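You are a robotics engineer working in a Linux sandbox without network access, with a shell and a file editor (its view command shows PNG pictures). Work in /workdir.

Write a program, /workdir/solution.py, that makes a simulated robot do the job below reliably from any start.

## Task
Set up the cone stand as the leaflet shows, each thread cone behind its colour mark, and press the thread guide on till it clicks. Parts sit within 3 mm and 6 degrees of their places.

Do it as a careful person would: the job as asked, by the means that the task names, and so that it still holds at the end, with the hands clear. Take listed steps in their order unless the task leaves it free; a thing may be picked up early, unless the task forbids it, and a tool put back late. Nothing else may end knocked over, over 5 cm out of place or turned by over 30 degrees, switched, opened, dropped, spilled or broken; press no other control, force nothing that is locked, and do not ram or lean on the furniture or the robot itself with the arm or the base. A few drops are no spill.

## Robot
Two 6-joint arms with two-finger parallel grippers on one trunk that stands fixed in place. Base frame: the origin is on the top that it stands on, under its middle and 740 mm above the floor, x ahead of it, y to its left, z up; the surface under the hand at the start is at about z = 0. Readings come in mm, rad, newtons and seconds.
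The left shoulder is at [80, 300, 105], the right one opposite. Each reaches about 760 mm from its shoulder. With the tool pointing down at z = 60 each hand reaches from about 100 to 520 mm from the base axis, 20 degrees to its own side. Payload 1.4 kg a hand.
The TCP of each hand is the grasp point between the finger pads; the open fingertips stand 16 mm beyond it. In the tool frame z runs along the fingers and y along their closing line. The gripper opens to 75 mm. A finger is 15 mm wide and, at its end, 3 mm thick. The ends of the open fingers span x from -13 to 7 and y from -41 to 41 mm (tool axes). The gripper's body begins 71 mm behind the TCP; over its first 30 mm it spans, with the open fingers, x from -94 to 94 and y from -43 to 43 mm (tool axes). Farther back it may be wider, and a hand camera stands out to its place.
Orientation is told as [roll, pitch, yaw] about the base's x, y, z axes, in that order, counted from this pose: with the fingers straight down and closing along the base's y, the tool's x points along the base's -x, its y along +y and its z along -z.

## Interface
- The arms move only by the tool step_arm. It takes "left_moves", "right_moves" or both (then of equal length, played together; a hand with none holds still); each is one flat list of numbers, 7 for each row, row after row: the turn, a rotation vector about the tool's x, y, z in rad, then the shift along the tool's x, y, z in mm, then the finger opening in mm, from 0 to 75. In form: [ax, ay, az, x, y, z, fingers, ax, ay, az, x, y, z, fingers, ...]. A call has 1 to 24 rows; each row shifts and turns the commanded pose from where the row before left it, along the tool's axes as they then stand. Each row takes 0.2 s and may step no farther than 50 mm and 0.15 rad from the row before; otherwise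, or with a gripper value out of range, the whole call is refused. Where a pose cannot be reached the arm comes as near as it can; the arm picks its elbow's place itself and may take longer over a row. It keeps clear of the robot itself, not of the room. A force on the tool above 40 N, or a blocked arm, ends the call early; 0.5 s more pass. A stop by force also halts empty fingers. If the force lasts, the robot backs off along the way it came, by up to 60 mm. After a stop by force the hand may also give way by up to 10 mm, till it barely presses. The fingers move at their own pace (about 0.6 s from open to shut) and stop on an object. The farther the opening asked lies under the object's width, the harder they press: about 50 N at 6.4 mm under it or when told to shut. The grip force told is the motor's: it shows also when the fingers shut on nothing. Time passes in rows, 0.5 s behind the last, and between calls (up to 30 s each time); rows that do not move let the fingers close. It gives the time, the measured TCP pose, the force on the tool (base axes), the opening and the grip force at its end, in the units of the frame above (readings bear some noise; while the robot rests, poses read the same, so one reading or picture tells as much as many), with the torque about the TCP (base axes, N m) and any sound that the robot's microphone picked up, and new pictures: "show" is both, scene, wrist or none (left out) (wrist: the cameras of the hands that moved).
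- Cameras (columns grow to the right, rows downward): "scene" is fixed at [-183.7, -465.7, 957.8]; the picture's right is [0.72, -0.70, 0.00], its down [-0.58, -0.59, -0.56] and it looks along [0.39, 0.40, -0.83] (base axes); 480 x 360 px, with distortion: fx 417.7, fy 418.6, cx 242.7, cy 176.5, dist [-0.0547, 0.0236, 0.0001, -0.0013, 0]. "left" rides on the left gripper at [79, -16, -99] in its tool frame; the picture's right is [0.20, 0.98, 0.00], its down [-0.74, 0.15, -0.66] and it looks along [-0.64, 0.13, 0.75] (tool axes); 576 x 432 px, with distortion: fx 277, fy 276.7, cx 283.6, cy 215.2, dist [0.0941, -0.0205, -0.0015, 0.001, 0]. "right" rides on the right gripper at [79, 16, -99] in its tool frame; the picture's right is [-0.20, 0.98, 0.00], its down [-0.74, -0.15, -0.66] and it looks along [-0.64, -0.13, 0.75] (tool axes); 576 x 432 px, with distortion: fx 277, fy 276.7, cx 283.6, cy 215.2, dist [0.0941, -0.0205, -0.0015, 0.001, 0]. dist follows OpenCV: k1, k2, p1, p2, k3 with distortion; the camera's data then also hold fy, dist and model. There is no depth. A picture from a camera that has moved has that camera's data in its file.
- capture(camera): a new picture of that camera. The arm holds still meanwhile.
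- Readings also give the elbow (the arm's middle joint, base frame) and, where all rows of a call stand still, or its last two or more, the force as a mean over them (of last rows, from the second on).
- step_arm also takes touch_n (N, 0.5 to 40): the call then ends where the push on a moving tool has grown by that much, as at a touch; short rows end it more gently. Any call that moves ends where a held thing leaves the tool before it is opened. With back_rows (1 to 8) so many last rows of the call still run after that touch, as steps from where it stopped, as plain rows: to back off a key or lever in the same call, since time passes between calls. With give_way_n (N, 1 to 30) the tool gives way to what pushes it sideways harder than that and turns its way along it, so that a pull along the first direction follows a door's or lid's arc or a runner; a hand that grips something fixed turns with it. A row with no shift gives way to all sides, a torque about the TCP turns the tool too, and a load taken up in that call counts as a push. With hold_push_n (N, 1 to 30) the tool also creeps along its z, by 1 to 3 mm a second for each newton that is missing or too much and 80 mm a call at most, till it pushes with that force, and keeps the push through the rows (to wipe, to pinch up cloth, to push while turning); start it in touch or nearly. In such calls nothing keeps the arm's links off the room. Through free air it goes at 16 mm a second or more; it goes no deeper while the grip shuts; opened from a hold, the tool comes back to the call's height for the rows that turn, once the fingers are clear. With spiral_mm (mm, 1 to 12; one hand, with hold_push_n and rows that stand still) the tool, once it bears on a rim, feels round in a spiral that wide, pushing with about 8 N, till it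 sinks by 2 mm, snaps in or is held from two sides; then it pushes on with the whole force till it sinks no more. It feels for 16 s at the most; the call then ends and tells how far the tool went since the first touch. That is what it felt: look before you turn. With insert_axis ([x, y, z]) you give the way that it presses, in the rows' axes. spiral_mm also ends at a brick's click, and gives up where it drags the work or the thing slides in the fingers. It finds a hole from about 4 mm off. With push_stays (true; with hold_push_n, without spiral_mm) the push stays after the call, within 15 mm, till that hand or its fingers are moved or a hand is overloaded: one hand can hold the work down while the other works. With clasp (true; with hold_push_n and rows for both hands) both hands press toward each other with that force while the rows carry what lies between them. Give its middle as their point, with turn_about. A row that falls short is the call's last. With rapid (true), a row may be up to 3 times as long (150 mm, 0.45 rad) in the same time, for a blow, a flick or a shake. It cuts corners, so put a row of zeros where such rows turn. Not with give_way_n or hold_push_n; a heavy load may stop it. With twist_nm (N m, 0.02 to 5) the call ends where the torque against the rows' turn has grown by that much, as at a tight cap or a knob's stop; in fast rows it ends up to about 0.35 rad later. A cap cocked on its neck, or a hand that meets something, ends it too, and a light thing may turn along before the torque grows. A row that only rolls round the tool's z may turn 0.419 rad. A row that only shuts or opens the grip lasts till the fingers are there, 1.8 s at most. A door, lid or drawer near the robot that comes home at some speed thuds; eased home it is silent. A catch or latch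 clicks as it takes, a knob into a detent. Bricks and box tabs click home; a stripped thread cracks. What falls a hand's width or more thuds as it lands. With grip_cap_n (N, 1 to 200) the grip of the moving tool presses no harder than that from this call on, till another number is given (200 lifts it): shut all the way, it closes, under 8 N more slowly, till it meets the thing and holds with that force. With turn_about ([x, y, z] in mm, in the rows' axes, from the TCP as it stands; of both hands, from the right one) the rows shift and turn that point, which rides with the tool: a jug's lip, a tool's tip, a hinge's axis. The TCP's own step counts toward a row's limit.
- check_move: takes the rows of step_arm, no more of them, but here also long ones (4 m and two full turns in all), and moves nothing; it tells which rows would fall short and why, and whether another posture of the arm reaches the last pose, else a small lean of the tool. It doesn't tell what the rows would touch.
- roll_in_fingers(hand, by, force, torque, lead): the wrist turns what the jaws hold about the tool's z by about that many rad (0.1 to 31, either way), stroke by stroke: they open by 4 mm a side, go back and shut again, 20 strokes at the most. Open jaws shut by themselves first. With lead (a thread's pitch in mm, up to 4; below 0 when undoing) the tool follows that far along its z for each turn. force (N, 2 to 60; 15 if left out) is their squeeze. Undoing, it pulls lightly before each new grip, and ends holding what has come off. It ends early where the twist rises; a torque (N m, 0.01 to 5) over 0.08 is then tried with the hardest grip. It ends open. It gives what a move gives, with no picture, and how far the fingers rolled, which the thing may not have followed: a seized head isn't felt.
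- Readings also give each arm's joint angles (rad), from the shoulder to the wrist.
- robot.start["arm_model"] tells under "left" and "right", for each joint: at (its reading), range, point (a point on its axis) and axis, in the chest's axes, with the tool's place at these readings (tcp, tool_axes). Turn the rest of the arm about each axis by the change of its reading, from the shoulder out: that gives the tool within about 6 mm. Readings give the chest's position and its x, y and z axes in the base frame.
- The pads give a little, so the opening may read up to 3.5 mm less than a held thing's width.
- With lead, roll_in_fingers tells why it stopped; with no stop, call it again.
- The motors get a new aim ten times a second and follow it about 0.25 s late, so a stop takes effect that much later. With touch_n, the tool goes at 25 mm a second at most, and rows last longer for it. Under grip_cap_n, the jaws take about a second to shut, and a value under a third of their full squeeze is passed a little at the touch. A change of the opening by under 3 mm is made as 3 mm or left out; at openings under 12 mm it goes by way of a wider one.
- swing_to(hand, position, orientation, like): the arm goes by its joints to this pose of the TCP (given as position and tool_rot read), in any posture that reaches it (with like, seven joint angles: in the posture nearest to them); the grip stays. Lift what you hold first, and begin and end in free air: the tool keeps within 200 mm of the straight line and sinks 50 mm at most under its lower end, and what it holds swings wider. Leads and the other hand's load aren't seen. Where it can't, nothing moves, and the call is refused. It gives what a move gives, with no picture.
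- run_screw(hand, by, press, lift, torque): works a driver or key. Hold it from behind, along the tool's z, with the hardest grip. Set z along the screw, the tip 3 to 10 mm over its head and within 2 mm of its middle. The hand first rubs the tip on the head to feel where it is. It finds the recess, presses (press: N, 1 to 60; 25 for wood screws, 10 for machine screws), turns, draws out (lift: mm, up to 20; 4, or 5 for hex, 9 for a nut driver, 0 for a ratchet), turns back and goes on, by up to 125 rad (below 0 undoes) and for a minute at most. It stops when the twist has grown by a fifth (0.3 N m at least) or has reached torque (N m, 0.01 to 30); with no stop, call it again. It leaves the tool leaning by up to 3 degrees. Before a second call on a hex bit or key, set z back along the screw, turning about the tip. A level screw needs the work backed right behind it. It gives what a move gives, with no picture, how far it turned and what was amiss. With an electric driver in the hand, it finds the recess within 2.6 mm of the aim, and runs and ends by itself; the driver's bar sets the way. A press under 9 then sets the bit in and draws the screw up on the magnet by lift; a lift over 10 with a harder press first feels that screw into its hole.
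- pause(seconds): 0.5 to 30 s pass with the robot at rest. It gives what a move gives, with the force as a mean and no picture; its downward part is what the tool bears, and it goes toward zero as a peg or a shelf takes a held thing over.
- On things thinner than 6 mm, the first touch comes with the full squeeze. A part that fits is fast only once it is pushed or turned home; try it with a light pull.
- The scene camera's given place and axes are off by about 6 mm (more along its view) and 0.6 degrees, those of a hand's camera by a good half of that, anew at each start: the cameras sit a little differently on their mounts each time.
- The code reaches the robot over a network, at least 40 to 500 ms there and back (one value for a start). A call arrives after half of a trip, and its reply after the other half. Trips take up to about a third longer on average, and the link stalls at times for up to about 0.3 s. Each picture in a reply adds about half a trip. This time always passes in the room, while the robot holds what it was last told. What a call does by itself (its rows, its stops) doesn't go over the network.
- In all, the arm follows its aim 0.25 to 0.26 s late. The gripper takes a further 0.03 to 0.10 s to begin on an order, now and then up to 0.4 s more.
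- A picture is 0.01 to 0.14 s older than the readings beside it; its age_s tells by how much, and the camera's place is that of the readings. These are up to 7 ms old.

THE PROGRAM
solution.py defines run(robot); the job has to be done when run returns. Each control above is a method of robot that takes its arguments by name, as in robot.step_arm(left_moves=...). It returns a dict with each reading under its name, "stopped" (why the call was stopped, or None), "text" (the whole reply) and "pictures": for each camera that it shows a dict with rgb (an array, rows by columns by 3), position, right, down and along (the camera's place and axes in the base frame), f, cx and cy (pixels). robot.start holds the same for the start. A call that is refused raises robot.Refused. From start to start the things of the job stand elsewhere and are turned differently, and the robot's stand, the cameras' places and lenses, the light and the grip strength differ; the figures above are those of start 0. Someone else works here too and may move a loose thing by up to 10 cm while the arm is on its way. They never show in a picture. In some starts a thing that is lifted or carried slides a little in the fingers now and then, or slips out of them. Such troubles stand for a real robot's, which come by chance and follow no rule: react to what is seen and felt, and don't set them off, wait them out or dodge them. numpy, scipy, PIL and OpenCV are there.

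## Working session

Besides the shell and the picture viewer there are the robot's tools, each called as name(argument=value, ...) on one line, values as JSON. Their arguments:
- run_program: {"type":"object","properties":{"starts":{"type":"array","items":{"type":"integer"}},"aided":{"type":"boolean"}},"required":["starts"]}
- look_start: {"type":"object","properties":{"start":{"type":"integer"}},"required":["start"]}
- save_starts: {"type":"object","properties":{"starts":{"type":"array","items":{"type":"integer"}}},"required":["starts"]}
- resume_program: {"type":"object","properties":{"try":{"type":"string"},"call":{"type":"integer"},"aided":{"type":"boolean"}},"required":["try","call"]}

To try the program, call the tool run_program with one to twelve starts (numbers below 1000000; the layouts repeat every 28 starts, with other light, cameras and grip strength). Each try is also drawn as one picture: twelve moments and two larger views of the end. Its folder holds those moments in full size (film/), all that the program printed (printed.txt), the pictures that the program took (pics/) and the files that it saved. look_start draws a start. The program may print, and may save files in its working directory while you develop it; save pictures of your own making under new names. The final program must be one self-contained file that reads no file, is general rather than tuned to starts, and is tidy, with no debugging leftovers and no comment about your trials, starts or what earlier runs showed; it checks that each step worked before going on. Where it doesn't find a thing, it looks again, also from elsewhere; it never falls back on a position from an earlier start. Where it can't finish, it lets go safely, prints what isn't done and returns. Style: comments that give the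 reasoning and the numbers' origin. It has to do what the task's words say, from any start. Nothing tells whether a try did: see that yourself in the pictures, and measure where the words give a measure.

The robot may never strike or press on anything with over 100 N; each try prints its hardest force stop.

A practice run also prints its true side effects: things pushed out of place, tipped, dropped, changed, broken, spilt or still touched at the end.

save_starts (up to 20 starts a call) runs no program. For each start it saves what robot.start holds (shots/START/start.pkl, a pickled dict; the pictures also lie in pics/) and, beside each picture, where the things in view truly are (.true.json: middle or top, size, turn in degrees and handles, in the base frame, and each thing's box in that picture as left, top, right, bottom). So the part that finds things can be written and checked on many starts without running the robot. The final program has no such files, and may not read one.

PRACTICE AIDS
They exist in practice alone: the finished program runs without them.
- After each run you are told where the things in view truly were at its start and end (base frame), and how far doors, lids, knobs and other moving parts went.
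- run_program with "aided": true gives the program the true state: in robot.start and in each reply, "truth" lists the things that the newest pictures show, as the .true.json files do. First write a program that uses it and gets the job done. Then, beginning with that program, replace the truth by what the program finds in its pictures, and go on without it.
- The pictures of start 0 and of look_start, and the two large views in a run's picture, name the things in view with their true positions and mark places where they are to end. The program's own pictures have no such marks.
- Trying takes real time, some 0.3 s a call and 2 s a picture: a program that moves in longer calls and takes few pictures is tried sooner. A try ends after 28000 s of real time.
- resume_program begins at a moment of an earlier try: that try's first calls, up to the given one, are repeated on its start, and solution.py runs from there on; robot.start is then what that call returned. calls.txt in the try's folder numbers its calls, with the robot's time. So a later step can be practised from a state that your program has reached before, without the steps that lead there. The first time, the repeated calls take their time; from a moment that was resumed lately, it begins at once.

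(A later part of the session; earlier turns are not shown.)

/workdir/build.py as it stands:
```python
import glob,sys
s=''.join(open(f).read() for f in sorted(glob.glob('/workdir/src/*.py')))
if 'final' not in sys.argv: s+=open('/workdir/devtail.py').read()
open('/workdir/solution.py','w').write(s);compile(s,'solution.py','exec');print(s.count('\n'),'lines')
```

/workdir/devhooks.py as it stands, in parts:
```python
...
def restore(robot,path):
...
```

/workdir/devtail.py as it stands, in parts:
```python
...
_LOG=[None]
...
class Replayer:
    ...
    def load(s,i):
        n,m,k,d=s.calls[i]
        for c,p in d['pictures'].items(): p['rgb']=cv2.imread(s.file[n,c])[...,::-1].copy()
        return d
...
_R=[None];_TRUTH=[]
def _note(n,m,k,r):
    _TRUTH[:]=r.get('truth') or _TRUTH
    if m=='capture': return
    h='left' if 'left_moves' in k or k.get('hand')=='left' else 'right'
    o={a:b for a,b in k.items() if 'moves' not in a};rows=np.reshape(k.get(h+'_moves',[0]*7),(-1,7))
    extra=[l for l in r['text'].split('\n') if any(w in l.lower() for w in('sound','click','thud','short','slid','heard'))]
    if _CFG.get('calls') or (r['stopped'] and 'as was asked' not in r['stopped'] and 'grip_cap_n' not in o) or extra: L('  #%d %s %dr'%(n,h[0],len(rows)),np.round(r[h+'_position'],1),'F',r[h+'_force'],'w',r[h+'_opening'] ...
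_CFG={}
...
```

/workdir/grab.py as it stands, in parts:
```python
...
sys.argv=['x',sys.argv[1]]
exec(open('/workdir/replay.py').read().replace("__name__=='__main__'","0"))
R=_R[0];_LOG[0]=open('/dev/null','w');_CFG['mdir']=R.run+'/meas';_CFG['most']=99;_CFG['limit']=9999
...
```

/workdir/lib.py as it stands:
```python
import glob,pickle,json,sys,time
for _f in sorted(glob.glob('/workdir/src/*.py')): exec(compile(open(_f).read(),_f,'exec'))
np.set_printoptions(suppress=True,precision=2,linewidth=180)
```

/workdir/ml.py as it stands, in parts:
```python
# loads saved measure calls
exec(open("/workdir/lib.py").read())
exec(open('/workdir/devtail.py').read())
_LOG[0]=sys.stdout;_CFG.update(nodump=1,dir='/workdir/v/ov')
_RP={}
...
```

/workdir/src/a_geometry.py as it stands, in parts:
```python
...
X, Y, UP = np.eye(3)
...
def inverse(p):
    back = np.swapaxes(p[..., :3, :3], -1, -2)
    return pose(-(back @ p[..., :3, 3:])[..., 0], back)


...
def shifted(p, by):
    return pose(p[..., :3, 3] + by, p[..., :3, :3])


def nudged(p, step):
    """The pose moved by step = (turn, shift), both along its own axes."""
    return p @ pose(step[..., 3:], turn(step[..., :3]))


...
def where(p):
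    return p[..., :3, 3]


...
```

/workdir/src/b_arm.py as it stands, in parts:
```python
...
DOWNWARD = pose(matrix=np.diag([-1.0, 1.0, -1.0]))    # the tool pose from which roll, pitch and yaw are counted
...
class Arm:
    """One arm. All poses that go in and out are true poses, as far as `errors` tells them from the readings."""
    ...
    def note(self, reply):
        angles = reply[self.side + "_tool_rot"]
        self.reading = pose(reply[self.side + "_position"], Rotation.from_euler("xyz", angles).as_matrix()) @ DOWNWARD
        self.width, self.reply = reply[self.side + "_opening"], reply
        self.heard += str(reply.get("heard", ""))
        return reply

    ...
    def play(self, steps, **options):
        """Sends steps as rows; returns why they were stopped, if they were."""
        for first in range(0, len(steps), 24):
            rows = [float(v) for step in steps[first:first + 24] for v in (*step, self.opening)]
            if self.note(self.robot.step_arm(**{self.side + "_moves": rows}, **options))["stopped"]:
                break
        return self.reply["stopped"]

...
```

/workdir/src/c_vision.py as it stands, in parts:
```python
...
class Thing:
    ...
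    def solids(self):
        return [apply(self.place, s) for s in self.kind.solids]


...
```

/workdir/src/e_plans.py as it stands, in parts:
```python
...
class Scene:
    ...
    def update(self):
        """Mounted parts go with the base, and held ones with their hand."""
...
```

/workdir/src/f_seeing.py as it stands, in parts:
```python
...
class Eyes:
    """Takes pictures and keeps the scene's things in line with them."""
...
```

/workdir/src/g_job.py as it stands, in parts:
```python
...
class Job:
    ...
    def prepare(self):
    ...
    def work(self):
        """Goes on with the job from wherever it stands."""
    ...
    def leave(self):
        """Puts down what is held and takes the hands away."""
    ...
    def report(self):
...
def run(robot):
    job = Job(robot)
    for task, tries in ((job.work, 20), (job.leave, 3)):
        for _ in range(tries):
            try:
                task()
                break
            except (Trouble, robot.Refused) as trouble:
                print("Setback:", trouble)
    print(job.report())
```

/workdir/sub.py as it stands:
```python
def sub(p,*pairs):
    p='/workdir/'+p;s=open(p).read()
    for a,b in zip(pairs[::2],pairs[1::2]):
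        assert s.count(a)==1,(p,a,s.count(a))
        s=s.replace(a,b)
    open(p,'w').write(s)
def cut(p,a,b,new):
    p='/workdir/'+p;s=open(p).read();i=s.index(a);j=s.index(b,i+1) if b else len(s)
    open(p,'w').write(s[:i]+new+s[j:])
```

```bash
cd /workdir && cat > surv.py <<'E'
# lenient replay of the survey of a run
exec(open("/workdir/lib.py").read())
exec(open('/workdir/devtail.py').read())
_LOG[0]=sys.stdout;_CFG.update(dir='/workdir/v/ov',nodump=1)
class Len(Replayer):
    def nxt(s,cam=None): return next(i for i in range(s.i+1,len(s.calls)) if s.calls[i][1]=='capture' and cam in(None,s.calls[i][2]['camera']))
    def capture(s,camera): s.i=s.nxt(camera);s.n=s.calls[s.i][0];return s.load(s.i)
    def step_arm(s,**k): return dict(s.calls[s.nxt()][3] if 'left_position' in s.calls[s.nxt()][3] else s.calls[s.nxt()-1][3],stopped=None)
Eyes.travel=lambda self,arm,goal:(arm.play([np.zeros(6)]),True)[1]
Arm.slide=lambda *a,**k:None
for run in sys.argv[1:]:
    R=_R[0]=Len(glob.glob('/workdir/runs/'+run+'*')[0]);_CFG['start']=R.start;print_=L(run)
    job=Job(R);job.prepare()
E
cat > fake.py <<'E'
# runs the job's logic on a perfect robot, from a snapshot
exec(open("/workdir/lib.py").read())
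exec(open('/workdir/devtail.py').read())
_LOG[0]=sys.stdout;_CFG.update(dir='/workdir/v/ov',nodump=1)
class Fake(Replayer):
    def __init__(s): s.n=0;s.start=None;s.rows=0
    def step_arm(s,**k):
        s.n+=1;r=dict(stopped=None,clock=s.rows*.2)
        for a in s.job.arms:
            p,w=a.reading,a.width
            for row in np.reshape(k.get(a.side+'_moves',[]),(-1,7)): p=nudged(p,row[:6]);w=row[6];s.rows+=1
            if 'grip_cap_n' in k and a.side+'_moves' in k: w=s.want
            elif a.load: w=a.width
            r.update({a.side+'_position':where(p),a.side+'_tool_rot':Rotation.from_matrix((p@inverse(DOWNWARD))[:3,:3]).as_euler('xyz'),a.side+'_opening':w,a.side+'_gripper_force':20.*bool(a.load),a.side+'_force':[0,0,0]})
        return r
def fakejob(f):
    R=_R[0]=Fake();job=R.job=restore(R,f);job.eyes.picture=lambda arm:job.scene.update();job.eyes.fills=lambda *a:True
    job.eyes.measure=lambda v,t,*a:(job.scene.update(),t)[1];job.eyes.search=lambda *a,**k:None
    return job
_pick=Job.pick
def pick(self,arm,thing,grip,tool): _R[0].want=thing.kind.shut or grip.width;_pick(self,arm,thing,grip,tool)
Job.pick=pick
Arm.press=lambda self,done:setattr(self,'heard','snap')
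_L=L
def L(*a):
    if not str(a[0]).startswith(('  appr','  sink','  grip','  watcher True')) and a[:2]!=('  watcher',True): _L(*a)
if __name__=='__main__' and sys.argv[0]=='fake.py':
  for run in sys.argv[1:]:
    f=min(glob.glob('/workdir/runs/%s*/snap/*.pkl'%run),key=lambda f:int(f.split('/')[-1][:-4]));job=fakejob(f);L(run)
    for k in range(4):
        try: job.work();job.leave();break
        except Trouble as t: L('!!',t)
    L(job.report())
E
(timeout 550 python3 surv.py 023_start0 023_start6 023_start9 > s1.txt 2>&1 &  timeout 550 python3 fake.py 023_start0 023_start6 > s2.txt 2>&1; wait); cut -c1-420 s1.txt; cut -c1-150 s2.txt
```

```text
023_start0
no sight #76 pad tray 0.0s
no sight #82 pad tray 0.0s
survey #82 29 sightings cost 51 mounts 1.00 0.96 [0.9 0.8 0.8 1.2 0.3 3.5] [ 0.8  0.3  1.   0.2  2.  -1.3]
stock #82 16 views 9s missing []
    pad tray [235 272   3] l0; yellow cone [ 279 -344   59] l0; green cone [ 223 -467   60] l0; red cone [ 313 -433   59] l1; blue cone [ 189 -377   59] l0; base [177 -70   7] l0; pad [159 348  17] l0; pad [159 272  17] l1; pad [159 196  17] l0; pad [235 348  18] l0; mast [310 197 106] l0; holder [235 273  28] l1 s0.91; holder [266 205  28] l1 s0.89; holder [359 353  25] l18 s0.77; holder [358 286  26] l8 s0.75; guid
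023_start6
survey #57 31 sightings cost 58 mounts 1.00 0.96 [ 0.5  0.6 -0.5  0.5  0.8 -0.8] [ 0.5 -0.2  0.6 -0.7  1.3  1.3]
stock #57 16 views 8s missing []
    pad tray [279 201   3] l0; yellow cone [ 370 -483   59] l0; green cone [ 235 -529   60] l0; red cone [ 330 -546   59] l0; blue cone [ 252 -434   60] l0; base [ 241 -162    7] l0; pad [192 265  16] l0; pad [205 189  16] l1; pad [218 113  16] l0; pad [268 277  16] l1; mast [366 139 106] l0; holder [279 201  27] l0 s0.91; holder [355 215  28] l1 s0.91; holder [292 127  27] l0 s0.91; holder [419 295  22] l2 s0.91; gu
023_start9
survey #61 35 sightings cost 103 mounts 0.99 0.91 [-0.9  0.  -0.   1.2 -0.6  1.3] [-1.8 -1.   1.9  3.3 -2.5  0.9]
stock #61 19 views 13s missing []
    pad tray [341 172   4] l0; green cone [ 270 -479   59] l0; red cone [ 360 -513   58] l0; blue cone [ 304 -388   59] l1; yellow cone [ 394 -422   59] l0; base [ 272 -130    7] l0; pad [268 249  16] l1; pad [264 173  17] l0; pad [263  98  17] l0; pad [342 248  17] l0; mast [416  94 107] l0; holder [340 172  27] l0 s0.95; holder [365  67  28] l2 s0.85; holder [417 171  28] l1 s0.95; holder [434 314  14] l96 s0.72; g
023_start0
== #2 1s felt pad [160. 196.  13.] -> [132.   0.  12.] right cost 1.0 tilt 18  0.1s
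== #24 44s felt pad [160. 273.  13.] -> [54.  0. 12.] left cost 5.9 tilt 5 RELAY [443. 300.  19.] 0.3s
  set down #44 [290. -93.  19.]
== #44 80s felt pad [161. 349.  14.] -> [54.  0. 12.] left cost 1.8 tilt 12  0.0s
== #68 131s felt pad [237. 349.  14.] -> [-54.   0.  12.] left cost 0.9 tilt 12  0.1s
  NO ROUTE ['yellow thread cone', 'green thread cone', 'red thread cone']
!! no felt pad is to be seen that can be brought to its place
  NO ROUTE ['yellow thread cone', 'green thread cone', 'red thread cone']
!! no felt pad is to be seen that can be brought to its place
  NO ROUTE ['yellow thread cone', 'green thread cone', 'red thread cone']
!! no felt pad is to be seen that can be brought to its place
  NO ROUTE ['yellow thread cone', 'green thread cone', 'red thread cone']
!! no felt pad is to be seen that can be brought to its place
Not done: still to go on are felt pad, and the parts of any later steps.
023_start6
== #2 1s felt pad [192. 265.  13.] -> [132.   0.  12.] right cost 2.1 tilt 36  0.0s
== #28 54s felt pad [205. 189.  13.] -> [54.  0. 12.] right cost 1.1 tilt 24  0.1s
== #53 108s felt pad [218. 113.  13.] -> [-54.   0.  12.] left cost 1.0 tilt 23  0.1s
== #77 149s felt pad [268. 277.  13.] -> [-132.    0.   12.] left cost 1.0 tilt 23  0.1s
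== #101 195s cone holder [280. 200.   6.] -> [132.   0.  20.] right cost 0.2 tilt 25  0.1s
== #126 248s cone holder [293. 127.   7.] -> [54.  0. 20.] right cost 0.1 tilt 18  0.1s
== #150 299s cone holder [356. 215.   8.] -> [-54.   0.  20.] left cost 0.0 tilt 19  0.1s
== #173 345s cone holder [421. 295.   1.] -> [-132.    0.   20.] left cost 0.0 tilt 12  0.1s
== #197 390s yellow thread cone [ 371. -483.    8.] -> [-132.    0.   20.] right cost 0.0 tilt 18  0.1s
== #222 440s green thread cone [ 235. -529.    9.] -> [-54.   0.  20.] right cost 0.0 tilt 18  0.1s
== #247 491s red thread cone [ 330. -546.    8.] -> [54.  0. 20.] right cost 0.0 tilt 18  0.1s
== #272 540s blue thread cone [ 252. -435.    9.] -> [132.   0.  20.] right cost 0.0 tilt 25  0.1s
== #296 585s mast [367. 139.   7.] -> [ 0.  0. 12.] left cost 0.7 tilt 40  0.1s
== #320 626s thread guide [ 340. -191.   -6.] -> [  0.   0. 190.] right cost 0.9 tilt 17  0.1s
Done.
```

```bash
cd /workdir && python3 - <<'E'
exec(open('sub.py').read())
sub('fake.py',"job.eyes.measure=lambda v,t,*a:(job.scene.update(),t)[1];","job.eyes.measure=lambda v,t,*a:(job.scene.update(),setattr(t,'place',shifted(t.place,max(0,-np.vstack(t.solids())[:,2].min())*UP)),t)[2];")
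E
timeout 550 python3 fake.py 023_start0 | cut -c1-130 | tail -16; echo '{"draw":1,"most":8,"secs":3000}' > devcfg.json; python3 build.py; cp -r src bak/src5
```

```text
  set down #44 [290. -93.  19.]
== #44 80s felt pad [161. 349.  14.] -> [54.  0. 12.] left cost 1.8 tilt 12  0.1s
== #68 131s felt pad [237. 349.  14.] -> [-54.   0.  12.] left cost 0.9 tilt 12  0.1s
== #93 187s felt pad [290. -90.   0.] -> [-132.    0.   12.] right cost 1.7 tilt 12  0.2s
== #117 234s cone holder [237. 274.   8.] -> [132.   0.  20.] left cost 0.5 tilt 33  0.1s
  watcher False 0.6s
== #140 275s cone holder [268. 206.   7.] -> [54.  0. 20.] left cost 2.2 tilt 41  0.1s
== #161 308s cone holder [354. 288.   6.] -> [-54.   0.  20.] left cost 0.0 tilt 6  0.1s
== #185 350s cone holder [357. 354.   4.] -> [-132.    0.   20.] left cost 0.0 tilt 2  0.1s
== #209 398s yellow thread cone [ 279. -345.    8.] -> [-132.    0.   20.] right cost 0.0 tilt 18  0.1s
== #233 449s green thread cone [ 223. -468.    8.] -> [-54.   0.  20.] right cost 0.0 tilt 18  0.1s
== #258 504s red thread cone [ 313. -434.    8.] -> [54.  0. 20.] right cost 0.0 tilt 17  0.1s
== #282 551s blue thread cone [ 189. -378.    8.] -> [132.   0.  20.] right cost 0.2 tilt 18  0.1s
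== #306 596s mast [311. 198.   8.] -> [ 0.  0. 12.] right cost 1.3 tilt 50  0.0s
== #331 647s thread guide [279. -14.   9.] -> [  0.   0. 190.] left cost 0.7 tilt 32  0.1s
Done.
2027 lines
```

run_program(starts=[0,4,5,6,7,9,10,11,12,13,15,22])

```text
start 0: the program ran to its end; ended at 1392 s after 620 calls; force stops 0; side effects: none; picture: runs/024_start0/film.png
truly, at the start (base frame, mm): cone stand base middle [183.0, -70.0, 42.0], turned -91.0 degrees; flat mast middle [319.0, 193.0, 106.0], turned -91.0 degrees; felt pad middle [168.0, 347.0, 19.0], turned -91.0 degrees; cone holder middle [243.0, 270.0, 29.0], turned -91.0 degrees; yellow thread cone middle [282.0, -340.0, 61.0], turned -70.0 degrees; felt pad middle [167.0, 271.0, 19.0], turned -91.0 degrees; cone holder middle [273.0, 202.0, 29.0], turned -118.0 degrees; green thread cone middle [225.0, -463.0, 61.0], turned -70.0 degrees; felt pad middle [167.0, 195.0, 19.0], turned -91.0 degrees; cone holder middle [369.0, 348.0, 26.0], turned -47.0 degrees; red thread cone middle [315.0, -430.0, 61.0], turned -70.0 degrees; felt pad middle [244.0, 346.0, 19.0], turned -91.0 degrees; cone holder middle [367.0, 283.0, 26.0], turned -97.0 degrees; blue thread cone middle [192.0, -373.0, 61.0], turned -70.0 degrees; thread guide middle [285.0, -15.0, 22.0], turned 83.0 degrees; pad and holder board middle [243.0, 270.0, 17.0], turned -91.0 degrees
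truly, at the end (base frame, mm): cone stand base middle [183.0, -70.0, 42.0], turned -91.0 degrees; flat mast middle [183.0, -70.0, 110.0], turned -91.0 degrees; yellow thread cone middle [184.0, 62.0, 73.0], turned 18.0 degrees; green thread cone middle [184.0, -15.0, 73.0], turned 36.0 degrees; felt pad middle [180.0, -203.0, 16.0], turned -165.0 degrees; red thread cone middle [182.0, -124.0, 73.0], turned 11.0 degrees; felt pad middle [185.0, 61.0, 16.0], turned -139.0 degrees; blue thread cone middle [180.0, -204.0, 73.0], turned 30.0 degrees; thread guide middle [183.0, -70.0, 204.0], turned 89.0 degrees; thread cone board middle [254.0, -402.0, 12.0], turned -70.0 degrees; pad and holder board middle [243.0, 270.0, 17.0], turned -91.0 degrees; folded teal t-shirt middle [206.0, 726.0, 30.0], turned -89.0 degrees; folded teal t-shirt middle [212.0, 731.0, 10.0], turned -91.0 degrees
Done.

start 4: the program ran to its end; ended at 1776 s after 758 calls; force stops 0; side effects: cone guide is still touched; picture: runs/024_start4/film.png
truly, at the start (base frame, mm): cone stand base middle [279.0, -157.0, 42.0], turned -89.0 degrees; flat mast middle [420.0, 94.0, 106.0], turned -90.0 degrees; felt pad middle [269.0, 246.0, 19.0], turned -90.0 degrees; cone holder middle [345.0, 170.0, 29.0], turned -90.0 degrees; yellow thread cone middle [372.0, -419.0, 61.0], turned -69.0 degrees; felt pad middle [269.0, 170.0, 19.0], turned -90.0 degrees; cone holder middle [375.0, 80.0, 29.0], turned 28.0 degrees; green thread cone middle [316.0, -543.0, 61.0], turned -69.0 degrees; felt pad middle [268.0, 94.0, 19.0], turned -90.0 degrees; cone holder middle [438.0, 257.0, 29.0], turned -6.0 degrees; red thread cone middle [406.0, -509.0, 61.0], turned -69.0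 degrees; felt pad middle [345.0, 246.0, 19.0], turned -90.0 degrees; cone holder middle [438.0, 156.0, 29.0], turned 16.0 degrees; blue thread cone middle [282.0, -446.0, 61.0], turned -69.0 degrees; thread guide middle [398.0, -95.0, 21.0], turned -109.0 degrees; thread cone board middle [344.0, -481.0, 12.0], turned -69.0 degrees
truly, at the end (base frame, mm): cone stand base middle [279.0, -157.0, 42.0], turned -89.0 degrees; flat mast middle [279.0, -158.0, 110.0], turned -89.0 degrees; felt pad middle [281.0, -289.0, 16.0], turned -180.0 degrees; yellow thread cone middle [278.0, -24.0, 73.0], turned -7.0 degrees; felt pad middle [279.0, -211.0, 16.0], turned -90.0 degrees; green thread cone middle [280.0, -102.0, 73.0], turned 14.0 degrees; felt pad middle [278.0, -103.0, 16.0], turned -104.0 degrees; red thread cone middle [281.0, -211.0, 73.0], turned -50.0 degrees; felt pad middle [278.0, -25.0, 16.0], turned -109.0 degrees; blue thread cone middle [281.0, -290.0, 73.0], turned -44.0 degrees; thread guide middle [146.0, 209.0, 46.0], turned 180.0 degrees; pad and holder board middle [345.0, 171.0, 17.0], turned -90.0 degrees; folded teal t-shirt middle [306.0, 626.0, 30.0], turned -89.0 degrees; folded teal t-shirt middle [312.0, 631.0, 10.0], turned -91.0 degrees; guide rest middle [413.0, -148.0, 14.0], turned -91.0 degrees

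start 5: the program ran to its end; ended at 1555 s after 650 calls; force stops 0; side effects: none; picture: runs/024_start5/film.png
truly, at the start (base frame, mm): cone stand base middle [287.0, -84.0, 42.0], turned -94.0 degrees; flat mast middle [425.0, 149.0, 106.0], turned -90.0 degrees; felt pad middle [273.0, 301.0, 19.0], turned -90.0 degrees; cone holder middle [349.0, 225.0, 29.0], turned -90.0 degrees; yellow thread cone middle [409.0, -386.0, 61.0], turned -114.0 degrees; felt pad middle [273.0, 225.0, 19.0], turned -90.0 degrees; cone holder middle [349.0, 149.0, 29.0], turned -90.0 degrees; green thread cone middle [283.0, -435.0, 61.0], turned -114.0 degrees; cone holder middle [458.0, 352.0, 25.0], turned -96.0 degrees; red thread cone middle [370.0, -474.0, 61.0], turned -114.0 degrees; felt pad middle [349.0, 301.0, 19.0], turned -90.0 degrees; cone holder middle [403.0, 195.0, 29.0], turned 87.0 degrees; blue thread cone middle [321.0, -347.0, 61.0], turned -114.0 degrees; thread guide middle [403.0, -81.0, 22.0], turned -82.0 degrees; pad and holder board middle [349.0, 225.0, 17.0], turned -90.0 degrees; thread cone board middle [346.0, -411.0, 12.0], turned -114.0 degrees
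truly, at the end (base frame, mm): cone stand base middle [287.0, -84.0, 42.0], turned -94.0 degrees; flat mast middle [287.0, -84.0, 110.0], turned -94.0 degrees; felt pad middle [291.0, -30.0, 16.0], turned 122.0 degrees; yellow thread cone middle [297.0, 48.0, 73.0], turned -46.0 degrees; felt pad middle [284.0, -138.0, 16.0], turned -138.0 degrees; green thread cone middle [292.0, -31.0, 73.0], turned -20.0 degrees; red thread cone middle [285.0, -138.0, 73.0], turned -55.0 degrees; blue thread cone middle [280.0, -216.0, 73.0], turned -81.0 degrees; thread guide middle [287.0, -84.0, 204.0], turned -93.0 degrees; thread cone board middle [346.0, -411.0, 12.0], turned -114.0 degrees; folded teal t-shirt middle [306.0, 676.0, 30.0], turned -89.0 degrees; folded teal t-shirt middle [312.0, 681.0, 10.0], turned -91.0 degrees; pad and holder board middle [348.0, 226.0, 17.0], turned -90.0 degrees
Done.

start 6: the program ran to its end; ended at 1712 s after 721 calls; force stops 0; side effects: none; picture: runs/024_start6/film.png
truly, at the start (base frame, mm): cone stand base middle [242.0, -161.0, 42.0], turned -90.0 degrees; flat mast middle [368.0, 139.0, 106.0], turned -81.0 degrees; felt pad middle [193.0, 263.0, 19.0], turned -81.0 degrees; cone holder middle [280.0, 201.0, 29.0], turned -81.0 degrees; yellow thread cone middle [371.0, -481.0, 61.0], turned 173.0 degrees; felt pad middle [205.0, 188.0, 19.0], turned -81.0 degrees; cone holder middle [293.0, 126.0, 29.0], turned -81.0 degrees; green thread cone middle [236.0, -528.0, 61.0], turned -100.0 degrees; felt pad middle [218.0, 114.0, 19.0], turned -81.0 degrees; cone holder middle [421.0, 294.0, 21.0], turned -101.0 degrees; red thread cone middle [330.0, -545.0, 61.0], turned -100.0 degrees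; felt pad middle [268.0, 276.0, 19.0], turned -81.0 degrees; cone holder middle [355.0, 214.0, 29.0], turned -81.0 degrees; blue thread cone middle [253.0, -433.0, 61.0], turned -100.0 degrees; thread guide middle [339.0, -189.0, 10.0], turned 92.0 degrees; guide rest middle [388.0, -191.0, 14.0], turned -97.0 degrees
truly, at the end (base frame, mm): cone stand base middle [242.0, -161.0, 42.0], turned -90.0 degrees; flat mast middle [242.0, -161.0, 110.0], turned -90.0 degrees; felt pad middle [242.0, -293.0, 16.0], turned -106.0 degrees; yellow thread cone middle [244.0, -29.0, 73.0], turned -101.0 degrees; felt pad middle [242.0, -215.0, 16.0], turned -91.0 degrees; green thread cone middle [244.0, -107.0, 73.0], turned -3.0 degrees; felt pad middle [242.0, -107.0, 16.0], turned -91.0 degrees; red thread cone middle [244.0, -215.0, 73.0], turned -26.0 degrees; felt pad middle [243.0, -29.0, 16.0], turned 161.0 degrees; blue thread cone middle [242.0, -294.0, 73.0], turned -84.0 degrees; thread guide middle [442.0, 241.0, 10.0], turned -59.0 degrees; pad and holder board middle [280.0, 202.0, 17.0], turned -80.0 degrees; thread cone board middle [291.0, -489.0, 12.0], turned -100.0 degrees; cone stand leaflet middle [535.0, -131.0, 133.0], turned -90.0 degrees; guide rest middle [388.0, -191.0, 14.0], turned -97.0 degrees

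start 7: the program ran to its end; ended at 1235 s after 587 calls; force stops 0; side effects: none; picture: runs/024_start7/film.png
truly, at the start (base frame, mm): cone stand base middle [287.0, -188.0, 42.0], turned -96.0 degrees; flat mast middle [406.0, 50.0, 106.0], turned -91.0 degrees; felt pad middle [257.0, 204.0, 19.0], turned -91.0 degrees; cone holder middle [332.0, 127.0, 29.0], turned -91.0 degrees; yellow thread cone middle [391.0, -518.0, 61.0], turned -103.0 degrees; felt pad middle [256.0, 128.0, 19.0], turned -91.0 degrees; cone holder middle [330.0, 51.0, 29.0], turned -91.0 degrees; green thread cone middle [277.0, -591.0, 61.0], turned -103.0 degrees; felt pad middle [254.0, 52.0, 19.0], turned -91.0 degrees; cone holder middle [462.0, 223.0, 25.0], turned -64.0 degrees; red thread cone middle [370.0, -612.0, 61.0], turned -103.0 degrees; felt pad middle [333.0, 203.0, 19.0], turned -91.0 degrees; cone holder middle [385.0, 98.0, 29.0], turned -164.0 degrees; blue thread cone middle [298.0, -497.0, 61.0], turned -103.0 degrees; thread guide middle [434.0, -195.0, 20.0], turned -113.0 degrees; guide rest middle [420.0, -250.0, 14.0], turned -99.0 degrees
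truly, at the end (base frame, mm): cone stand base middle [287.0, -188.0, 42.0], turned -96.0 degrees; flat mast middle [287.0, -188.0, 110.0], turned -96.0 degrees; felt pad middle [292.0, -133.0, 16.0], turned -127.0 degrees; yellow thread cone middle [302.0, -56.0, 73.0], turned -27.0 degrees; felt pad middle [282.0, -241.0, 16.0], turned -96.0 degrees; green thread cone middle [294.0, -133.0, 73.0], turned -11.0 degrees; felt pad middle [274.0, -319.0, 16.0], turned -171.0 degrees; red thread cone middle [283.0, -242.0, 73.0], turned -44.0 degrees; felt pad middle [300.0, -56.0, 16.0], turned -126.0 degrees; blue thread cone middle [275.0, -320.0, 73.0], turned -74.0 degrees; thread guide middle [287.0, -188.0, 204.0], turned -95.0 degrees; folded teal t-shirt middle [306.0, 576.0, 30.0], turned -89.0 degrees; folded teal t-shirt middle [312.0, 581.0, 10.0], turned -91.0 degrees; thread cone board middle [334.0, -554.0, 12.0], turned -103.0 degrees; guide rest middle [420.0, -250.0, 14.0], turned -99.0 degrees; pad and holder board middle [330.0, 127.0, 17.0], turned -91.0 degrees
Done.

start 9: the program ran to its end; ended at 1580 s after 694 calls; force stops 0; side effects: cone guide is still touched; picture: runs/024_start9/film.png
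truly, at the start (base frame, mm): cone stand base middle [286.0, -127.0, 42.0], turned -91.0 degrees; flat mast middle [425.0, 99.0, 106.0], turned -90.0 degrees; felt pad middle [273.0, 251.0, 19.0], turned -90.0 degrees; cone holder middle [349.0, 175.0, 29.0], turned -90.0 degrees; yellow thread cone middle [413.0, -418.0, 61.0], turned -109.0 degrees; felt pad middle [273.0, 175.0, 19.0], turned -90.0 degrees; cone holder middle [375.0, 70.0, 29.0], turned -77.0 degrees; green thread cone middle [291.0, -476.0, 61.0], turned -109.0 degrees; felt pad middle [273.0, 99.0, 19.0], turned -90.0 degrees; cone holder middle [438.0, 316.0, 16.0], turned -175.0 degrees; red thread cone middle [381.0, -508.0, 61.0], turned -109.0 degrees; felt pad middle [349.0, 251.0, 19.0], turned -90.0 degrees; cone holder middle [425.0, 175.0, 29.0], turned -90.0 degrees; blue thread cone middle [323.0, -386.0, 61.0], turned -109.0 degrees; thread guide middle [434.0, -110.0, 22.0], turned -93.0 degrees; thread cone board middle [352.0, -447.0, 12.0], turned -109.0 degrees
truly, at the end (base frame, mm): cone stand base middle [213.0, -123.0, 42.0], turned -80.0 degrees; flat mast middle [212.0, -123.0, 110.0], turned -80.0 degrees; felt pad middle [203.0, -70.0, 16.0], turned -170.0 degrees; yellow thread cone middle [191.0, 7.0, 73.0], turned -14.0 degrees; felt pad middle [222.0, -177.0, 16.0], turned -80.0 degrees; green thread cone middle [203.0, -70.0, 73.0], turned -25.0 degrees; felt pad middle [235.0, -254.0, 16.0], turned -169.0 degrees; red thread cone middle [223.0, -177.0, 73.0], turned -36.0 degrees; felt pad middle [189.0, 7.0, 16.0], turned -158.0 degrees; blue thread cone middle [236.0, -253.0, 73.0], turned -89.0 degrees; thread guide middle [212.0, -123.0, 246.0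], turned -81.0 degrees; folded teal t-shirt middle [306.0, 626.0, 30.0], turned -89.0 degrees; folded teal t-shirt middle [312.0, 631.0, 10.0], turned -91.0 degrees; guide rest middle [432.0, -112.0, 14.0], turned -93.0 degrees; pad and holder board middle [350.0, 175.0, 17.0], turned -90.0 degrees; cone stand leaflet middle [616.0, -103.0, 133.0], turned -95.0 degrees

start 10: the program ran to its end; ended at 1266 s after 581 calls; force stops 0; side effects: none; picture: runs/024_start10/film.png
truly, at the start (base frame, mm): cone stand base middle [307.0, -148.0, 42.0], turned 85.0 degrees; flat mast middle [421.0, 111.0, 106.0], turned -84.0 degrees; felt pad middle [254.0, 247.0, 19.0], turned -84.0 degrees; cone holder middle [337.0, 179.0, 29.0], turned -84.0 degrees; yellow thread cone middle [403.0, -455.0, 61.0], turned -81.0 degrees; felt pad middle [262.0, 171.0, 19.0], turned -84.0 degrees; cone holder middle [345.0, 103.0, 29.0], turned -84.0 degrees; green thread cone middle [323.0, -565.0, 61.0], turned -81.0 degrees; felt pad middle [270.0, 95.0, 19.0], turned -84.0 degrees; cone holder middle [458.0, 272.0, 25.0], turned -15.0 degrees; red thread cone middle [418.0, -550.0, 61.0], turned -81.0 degrees; felt pad middle [329.0, 255.0, 19.0], turned -84.0 degrees; cone holder middle [465.0, 179.0, 25.0], turned 59.0 degrees; blue thread cone middle [308.0, -470.0, 61.0], turned -81.0 degrees; thread guide middle [434.0, -176.0, 22.0], turned 90.0 degrees; pad and holder board middle [337.0, 179.0, 17.0], turned -84.0 degrees
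truly, at the end (base frame, mm): cone stand base middle [307.0, -148.0, 42.0], turned 85.0 degrees; flat mast middle [307.0, -148.0, 110.0], turned -95.0 degrees; felt pad middle [294.0, -279.0, 16.0], turned -170.0 degrees; yellow thread cone middle [295.0, -281.0, 73.0], turned -50.0 degrees; felt pad middle [302.0, -202.0, 16.0], turned -110.0 degrees; green thread cone middle [303.0, -202.0, 73.0], turned -14.0 degrees; felt pad middle [312.0, -94.0, 16.0], turned -109.0 degrees; red thread cone middle [313.0, -96.0, 73.0], turned 0.0 degrees; felt pad middle [319.0, -17.0, 16.0], turned -111.0 degrees; blue thread cone middle [320.0, -17.0, 73.0], turned 8.0 degrees; thread guide middle [307.0, -148.0, 204.0], turned 85.0 degrees; thread cone board middle [363.0, -510.0, 12.0], turned -81.0 degrees; folded teal t-shirt middle [306.0, 626.0, 30.0], turned -89.0 degrees; folded teal t-shirt middle [312.0, 631.0, 10.0], turned -91.0 degrees; pad and holder board middle [337.0, 179.0, 17.0], turned -84.0 degrees; guide rest middle [414.0, -150.0, 14.0], turned -90.0 degrees
Done.

start 11: the program ran to its end; ended at 1751 s after 684 calls; force stops 0; side effects: none; picture: runs/024_start11/film.png
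truly, at the start (base frame, mm): cone stand base middle [243.0, -169.0, 42.0], turned -87.0 degrees; flat mast middle [365.0, 105.0, 106.0], turned -86.0 degrees; felt pad middle [204.0, 247.0, 19.0], turned -86.0 degrees; cone holder middle [285.0, 176.0, 29.0], turned -86.0 degrees; yellow thread cone middle [359.0, -440.0, 61.0], turned -96.0 degrees; felt pad middle [209.0, 171.0, 19.0], turned -86.0 degrees; cone holder middle [312.0, 52.0, 26.0], turned -89.0 degrees; green thread cone middle [253.0, -525.0, 61.0], turned -96.0 degrees; felt pad middle [214.0, 95.0, 19.0], turned -86.0 degrees; cone holder middle [413.0, 158.0, 25.0], turned 40.0 degrees; red thread cone middle [349.0, -535.0, 61.0], turned -96.0 degrees; felt pad middle [280.0, 252.0, 19.0], turned -86.0 degrees; cone holder middle [347.0, 157.0, 29.0], turned -68.0 degrees; blue thread cone middle [264.0, -429.0, 61.0], turned -96.0 degrees; thread guide middle [326.0, -141.0, 10.0], turned 91.0 degrees; guide rest middle [379.0, -165.0, 14.0], turned -91.0 degrees
truly, at the end (base frame, mm): cone stand base middle [243.0, -169.0, 42.0], turned -87.0 degrees; flat mast middle [243.0, -169.0, 110.0], turned -87.0 degrees; felt pad middle [251.0, -301.0, 16.0], turned -174.0 degrees; yellow thread cone middle [237.0, -36.0, 73.0], turned -12.0 degrees; felt pad middle [246.0, -223.0, 16.0], turned -87.0 degrees; green thread cone middle [241.0, -114.0, 73.0], turned -2.0 degrees; felt pad middle [240.0, -115.0, 16.0], turned -88.0 degrees; red thread cone middle [247.0, -222.0, 73.0], turned -42.0 degrees; felt pad middle [236.0, -37.0, 16.0], turned -147.0 degrees; blue thread cone middle [252.0, -301.0, 73.0], turned -59.0 degrees; thread guide middle [243.0, -169.0, 204.0], turned -87.0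 degrees; thread cone board middle [306.0, -482.0, 12.0], turned -96.0 degrees; pad and holder board middle [285.0, 177.0, 17.0], turned -86.0 degrees; folded teal t-shirt middle [256.0, 626.0, 30.0], turned -89.0 degrees; folded teal t-shirt middle [262.0, 631.0, 10.0], turned -91.0 degrees; guide rest middle [379.0, -165.0, 14.0], turned -91.0 degrees

start 12: the program ran to its end; ended at 1935 s after 640 calls; force stops 0; side effects: none; picture: runs/024_start12/film.png
truly, at the start (base frame, mm): cone stand base middle [309.0, -200.0, 42.0], turned -91.0 degrees; flat mast middle [425.0, 49.0, 106.0], turned -90.0 degrees; felt pad middle [273.0, 201.0, 19.0], turned -90.0 degrees; cone holder middle [349.0, 125.0, 29.0], turned -90.0 degrees; yellow thread cone middle [401.0, -464.0, 61.0], turned -81.0 degrees; felt pad middle [273.0, 125.0, 19.0], turned -90.0 degrees; cone holder middle [366.0, 2.0, 26.0], turned -56.0 degrees; felt pad middle [273.0, 49.0, 19.0], turned -90.0 degrees; cone holder middle [575.0, 141.0, 21.0], turned 129.0 degrees; red thread cone middle [416.0, -559.0, 61.0], turned -81.0 degrees; felt pad middle [349.0, 201.0, 19.0], turned -90.0 degrees; cone holder middle [444.0, -3.0, 25.0], turned -33.0 degrees; blue thread cone middle [306.0, -479.0, 61.0], turned -81.0 degrees; thread guide middle [413.0, -207.0, 22.0], turned -91.0 degrees; guide rest middle [413.0, -207.0, 14.0], turned -91.0 degrees; pad and holder board middle [349.0, 125.0, 17.0], turned -90.0 degrees
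truly, at the end (base frame, mm): cone stand base middle [309.0, -200.0, 42.0], turned -91.0 degrees; flat mast middle [425.0, 49.0, 106.0], turned -90.0 degrees; felt pad middle [308.0, -331.0, 16.0], turned -150.0 degrees; cone holder middle [308.0, -331.0, 41.0], turned -150.0 degrees; yellow thread cone middle [401.0, -464.0, 61.0], turned -81.0 degrees; felt pad middle [309.0, -146.0, 16.0], turned -106.0 degrees; cone holder middle [309.0, -146.0, 41.0], turned -103.0 degrees; green thread cone middle [321.0, -574.0, 61.0], turned -81.0 degrees; felt pad middle [308.0, -254.0, 16.0], turned -90.0 degrees; cone holder middle [641.0, 119.0, 21.0], turned 130.0 degrees; red thread cone middle [416.0, -559.0, 61.0], turned -81.0 degrees; felt pad middle [310.0, -68.0, 16.0], turned -120.0 degrees; cone holder middle [309.0, -254.0, 41.0], turned -19.0 degrees; blue thread cone middle [306.0, -479.0, 61.0], turned -81.0 degrees; thread guide middle [413.0, -207.0, 22.0], turned -91.0 degrees; guide rest middle [413.0, -207.0, 14.0], turned -91.0 degrees

start 13: the program ran to its end; ended at 1232 s after 536 calls; force stops 0; side effects: none; picture: runs/024_start13/film.png
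truly, at the start (base frame, mm): cone stand base middle [230.0, -203.0, 42.0], turned -94.0 degrees; flat mast middle [374.0, 60.0, 106.0], turned -88.0 degrees; felt pad middle [216.0, 206.0, 19.0], turned -88.0 degrees; cone holder middle [422.0, 69.0, 26.0], turned 11.0 degrees; yellow thread cone middle [327.0, -473.0, 61.0], turned -100.0 degrees; felt pad middle [219.0, 130.0, 19.0], turned -88.0 degrees; cone holder middle [326.0, 40.0, 29.0], turned -171.0 degrees; green thread cone middle [217.0, -552.0, 61.0], turned -100.0 degrees; felt pad middle [222.0, 55.0, 19.0], turned -88.0 degrees; cone holder middle [368.0, 212.0, 29.0], turned -88.0 degrees; red thread cone middle [311.0, -568.0, 61.0], turned -100.0 degrees; felt pad middle [292.0, 209.0, 19.0], turned -88.0 degrees; cone holder middle [419.0, 136.0, 26.0], turned 168.0 degrees; blue thread cone middle [233.0, -457.0, 61.0], turned -100.0 degrees; thread guide middle [380.0, -169.0, 22.0], turned -87.0 degrees; cone stand leaflet middle [552.0, -217.0, 133.0], turned -88.0 degrees
truly, at the end (base frame, mm): cone stand base middle [230.0, -203.0, 42.0], turned -94.0 degrees; flat mast middle [373.0, 61.0, 106.0], turned -88.0 degrees; felt pad middle [220.0, -334.0, 16.0], turned 161.0 degrees; yellow thread cone middle [240.0, -72.0, 73.0], turned -5.0 degrees; felt pad middle [226.0, -256.0, 16.0], turned 163.0 degrees; green thread cone middle [235.0, -150.0, 73.0], turned -5.0 degrees; felt pad middle [233.0, -149.0, 16.0], turned -108.0 degrees; cone holder middle [226.0, -256.0, 41.0], turned -138.0 degrees; red thread cone middle [392.0, -563.0, 28.0], turned -148.0 degrees; felt pad middle [239.0, -71.0, 16.0], turned -139.0 degrees; blue thread cone middle [221.0, -335.0, 73.0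], turned -81.0 degrees; thread guide middle [380.0, -169.0, 22.0], turned -87.0 degrees; folded teal t-shirt middle [256.0, 576.0, 30.0], turned -89.0 degrees; folded teal t-shirt middle [262.0, 581.0, 10.0], turned -91.0 degrees; guide rest middle [380.0, -169.0, 14.0], turned -87.0 degrees; pad and holder board middle [295.0, 134.0, 17.0], turned -88.0 degrees

start 15: the program ran to its end; ended at 1313 s after 607 calls; force stops 0; side effects: none; picture: runs/024_start15/film.png
truly, at the start (base frame, mm): cone stand base middle [293.0, -161.0, 42.0], turned -99.0 degrees; flat mast middle [406.0, 110.0, 106.0], turned -92.0 degrees; felt pad middle [261.0, 268.0, 19.0], turned -92.0 degrees; cone holder middle [365.0, 145.0, 29.0], turned -114.0 degrees; yellow thread cone middle [391.0, -447.0, 61.0], turned -100.0 degrees; felt pad middle [258.0, 192.0, 19.0], turned -92.0 degrees; cone holder middle [372.0, 58.0, 25.0], turned -76.0 degrees; green thread cone middle [280.0, -525.0, 61.0], turned -100.0 degrees; felt pad middle [255.0, 116.0, 19.0], turned -92.0 degrees; cone holder middle [472.0, 256.0, 21.0], turned -176.0 degrees; red thread cone middle [375.0, -541.0, 61.0], turned -100.0 degrees; felt pad middle [337.0, 265.0, 19.0], turned -92.0 degrees; cone holder middle [430.0, 59.0, 26.0], turned -98.0 degrees; blue thread cone middle [297.0, -430.0, 61.0], turned -100.0 degrees; thread guide middle [423.0, -205.0, 22.0], turned -94.0 degrees; guide rest middle [423.0, -205.0, 14.0], turned -94.0 degrees
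truly, at the end (base frame, mm): cone stand base middle [293.0, -161.0, 42.0], turned -99.0 degrees; flat mast middle [293.0, -161.0, 110.0], turned -99.0 degrees; felt pad middle [301.0, -108.0, 16.0], turned -120.0 degrees; yellow thread cone middle [314.0, -32.0, 73.0], turned -22.0 degrees; felt pad middle [285.0, -214.0, 16.0], turned -114.0 degrees; green thread cone middle [302.0, -107.0, 73.0], turned -14.0 degrees; felt pad middle [273.0, -291.0, 16.0], turned -143.0 degrees; red thread cone middle [286.0, -214.0, 73.0], turned -47.0 degrees; felt pad middle [313.0, -31.0, 16.0], turned -145.0 degrees; blue thread cone middle [274.0, -292.0, 73.0], turned -65.0 degrees; thread guide middle [293.0, -161.0, 204.0], turned -99.0 degrees; thread cone board middle [336.0, -486.0, 12.0], turned -100.0 degrees; pad and holder board middle [334.0, 190.0, 17.0], turned -93.0 degrees; guide rest middle [419.0, -205.0, 14.0], turned -95.0 degrees
Done.

start 22: the program ran to its end; ended at 1659 s after 697 calls; force stops 0; side effects: none; picture: runs/024_start22/film.png
truly, at the start (base frame, mm): cone stand base middle [295.0, -183.0, 42.0], turned -84.0 degrees; flat mast middle [408.0, 51.0, 106.0], turned -90.0 degrees; felt pad middle [255.0, 202.0, 19.0], turned -90.0 degrees; cone holder middle [332.0, 126.0, 29.0], turned -90.0 degrees; yellow thread cone middle [380.0, -510.0, 61.0], turned -95.0 degrees; felt pad middle [256.0, 126.0, 19.0], turned -90.0 degrees; cone holder middle [419.0, 101.0, 29.0], turned -178.0 degrees; green thread cone middle [275.0, -597.0, 61.0], turned -95.0 degrees; cone holder middle [399.0, 231.0, 29.0], turned -119.0 degrees; red thread cone middle [371.0, -606.0, 61.0], turned -95.0 degrees; felt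 pad middle [331.0, 202.0, 19.0], turned -90.0 degrees; cone holder middle [460.0, 4.0, 25.0], turned 180.0 degrees; blue thread cone middle [284.0, -502.0, 61.0], turned -95.0 degrees; thread guide middle [438.0, -172.0, 22.0], turned -97.0 degrees; guide rest middle [436.0, -197.0, 14.0], turned -92.0 degrees; cone stand leaflet middle [609.0, -256.0, 133.0], turned -95.0 degrees
truly, at the end (base frame, mm): cone stand base middle [295.0, -183.0, 42.0], turned -84.0 degrees; flat mast middle [295.0, -183.0, 110.0], turned -84.0 degrees; felt pad middle [307.0, -315.0, 16.0], turned -160.0 degrees; yellow thread cone middle [283.0, -53.0, 73.0], turned -10.0 degrees; felt pad middle [300.0, -237.0, 16.0], turned -99.0 degrees; green thread cone middle [291.0, -129.0, 73.0], turned -14.0 degrees; red thread cone middle [301.0, -238.0, 73.0], turned -26.0 degrees; felt pad middle [282.0, -52.0, 16.0], turned -116.0 degrees; blue thread cone middle [308.0, -316.0, 73.0], turned -69.0 degrees; thread guide middle [295.0, -183.0, 204.0], turned -85.0 degrees; folded teal t-shirt middle [306.0, 576.0, 30.0], turned -89.0 degrees; folded teal t-shirt middle [312.0, 581.0, 10.0], turned -91.0 degrees; thread cone board middle [327.0, -554.0, 12.0], turned -95.0 degrees; pad and holder board middle [331.0, 127.0, 17.0], turned -90.0 degrees; guide rest middle [436.0, -197.0, 14.0], turned -92.0 degrees
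Done.
```

```bash
cd /workdir; for s in 0 4 5 6 7 9 10 11 12 13 15 22; do echo "--$s"; grep '^!!\|^real\|limit\|GONE\|NOT\|Error\|NO ROUTE\|thud' runs/024_start$s/dev.log | sed 's/  */ /g;s/; the commanded pose is now the measured one//;s/Setback: //' | cut -c1-130; done
```

```text
--0
!! #308 the cone holder is not where it was
 GONE cone holder [352. 286. 4.] cone holder [375.3 287.7 45.9] y-0.1 l156.6 s0.11 n9
 NOT FILLED cone holder
!! #359 the cone holder is not on its pad
!! #620 Done.
real 2560 s cpu 131 s calls 620
--4
!! #195 the felt pad sticks on its way down
!! #449 the red thread cone is far off its line
!! #568 the thread guide is not where it was
!! #616 no clear way for the left hand
!! #623 the left arm stopped in row 7 (left hand): the held thing left the tool
!! #681 the fingers met something before the thread guide
!! #717 the thread guide is not where it was
limit reached
real 3000 s cpu 171 s calls 758
--5
 NOT ENTERED
!! #173 the felt pad is far off its line
!! #189 the felt pad is not where it was
!! #650 Done.
real 2705 s cpu 143 s calls 650
--6
!! #147 the left arm stopped in row 1 (left hand): the held thing left the tool
!! #208 the felt pad sticks on its way down
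!! #234 the felt pad sticks on its way down
!! #371 the cone holder is not where it was
 GONE cone holder [422. 294. 0.] cone holder [421. 294.3 42.1] y-0.0 l178.1 s0.00 n0
!! #609 the thread guide is not where it was
!! #644 the thread guide is not where it was
!! #671 the thread guide is not where it was
!! #693 the thread guide is not where it was
!! #721 the thread guide is not where it was
limit reached
real 2921 s cpu 143 s calls 721
--7
!! #587 Done.
real 2339 s cpu 126 s calls 587
--9
 GONE base [ 198. -125. -0.] base [ 196.8 -125.1 0.2] y-81.0 l0.1 s0.66 n612
!! #98 the felt pad sticks on its way down
!! #147 the base is not where it was
 NOT FILLED cone holder
!! #306 the cone holder is not on its pad
!! #400 the cone holder is not where it was
!! #434 the cone holder sticks on its way down
!! #645 the base is not where it was
limit reached
real 3002 s cpu 223 s calls 694
--10
!! #581 Done.
real 2296 s cpu 120 s calls 581
--11
!! #540 the thread guide is not where it was
!! #632 the left arm stopped in row 3 (left hand): the arm was blocked (hand on something outside)
!! #675 the left arm stopped in row 3 (left hand): the arm was blocked (hand on something outside)
limit reached
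real 3001 s cpu 171 s calls 684
--12
!! #380 the cone holder is not where it was
 GONE cone holder [574. 139. -0.] cone holder [577.9 131. 48.4] y0.3 l177.5 s0.18 n15
 NO ROUTE ['yellow thread cone', 'green thread cone', 'blue thread cone']
!! #513 no cone holder is to be seen that can be brought to its place
 NO ROUTE ['yellow thread cone', 'green thread cone', 'blue thread cone']
!! #596 no cone holder is to be seen that can be brought to its place
 NO ROUTE ['yellow thread cone', 'green thread cone', 'blue thread cone']
!! #605 no cone holder is to be seen that can be brought to its place
 NO ROUTE ['yellow thread cone', 'green thread cone', 'blue thread cone']
!! #612 no cone holder is to be seen that can be brought to its place
 NO ROUTE ['yellow thread cone', 'green thread cone', 'blue thread cone']
!! #619 no cone holder is to be seen that can be brought to its place
 NO ROUTE ['yellow thread cone', 'green thread cone', 'blue thread cone']
!! #626 no cone holder is to be seen that can be brought to its place
 NO ROUTE ['yellow thread cone', 'green thread cone', 'blue thread cone']
!! #633 no cone holder is to be seen that can be brought to its place
 NO ROUTE ['yellow thread cone', 'green thread cone', 'blue thread cone']
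!! #640 no cone holder is to be seen that can be brought to its place
limit reached
real 2905 s cpu 222 s calls 640
--13
!! #437 the right arm stopped in row 11 (right hand): the held thing left the tool
 NO ROUTE ['mast', 'thread guide', 'red thread cone']
!! #483 no red thread cone is to be seen that can be brought to its place
 NO ROUTE ['mast', 'thread guide', 'red thread cone']
!! #493 no red thread cone is to be seen that can be brought to its place
 NO ROUTE ['mast', 'thread guide', 'red thread cone']
!! #501 no red thread cone is to be seen that can be brought to its place
 NO ROUTE ['mast', 'thread guide', 'red thread cone']
!! #509 no red thread cone is to be seen that can be brought to its place
 NO ROUTE ['mast', 'thread guide', 'red thread cone']
!! #516 no red thread cone is to be seen that can be brought to its place
 NO ROUTE ['mast', 'thread guide', 'red thread cone']
!! #522 no red thread cone is to be seen that can be brought to its place
 NO ROUTE ['mast', 'thread guide', 'red thread cone']
!! #529 no red thread cone is to be seen that can be brought to its place
 NO ROUTE ['mast', 'thread guide', 'red thread cone']
!! #536 no red thread cone is to be seen that can be brought to its place
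limit reached
real 2148 s cpu 127 s calls 536
--15
!! #607 Done.
real 2422 s cpu 136 s calls 607
--22
 NOT ENTERED
!! #309 the cone holder is far off its line
 NOT ENTERED
 NOT ENTERED
 NOT ENTERED
!! #372 the cone holder does not go on
!! #697 Done.
real 2963 s cpu 192 s calls 697
```

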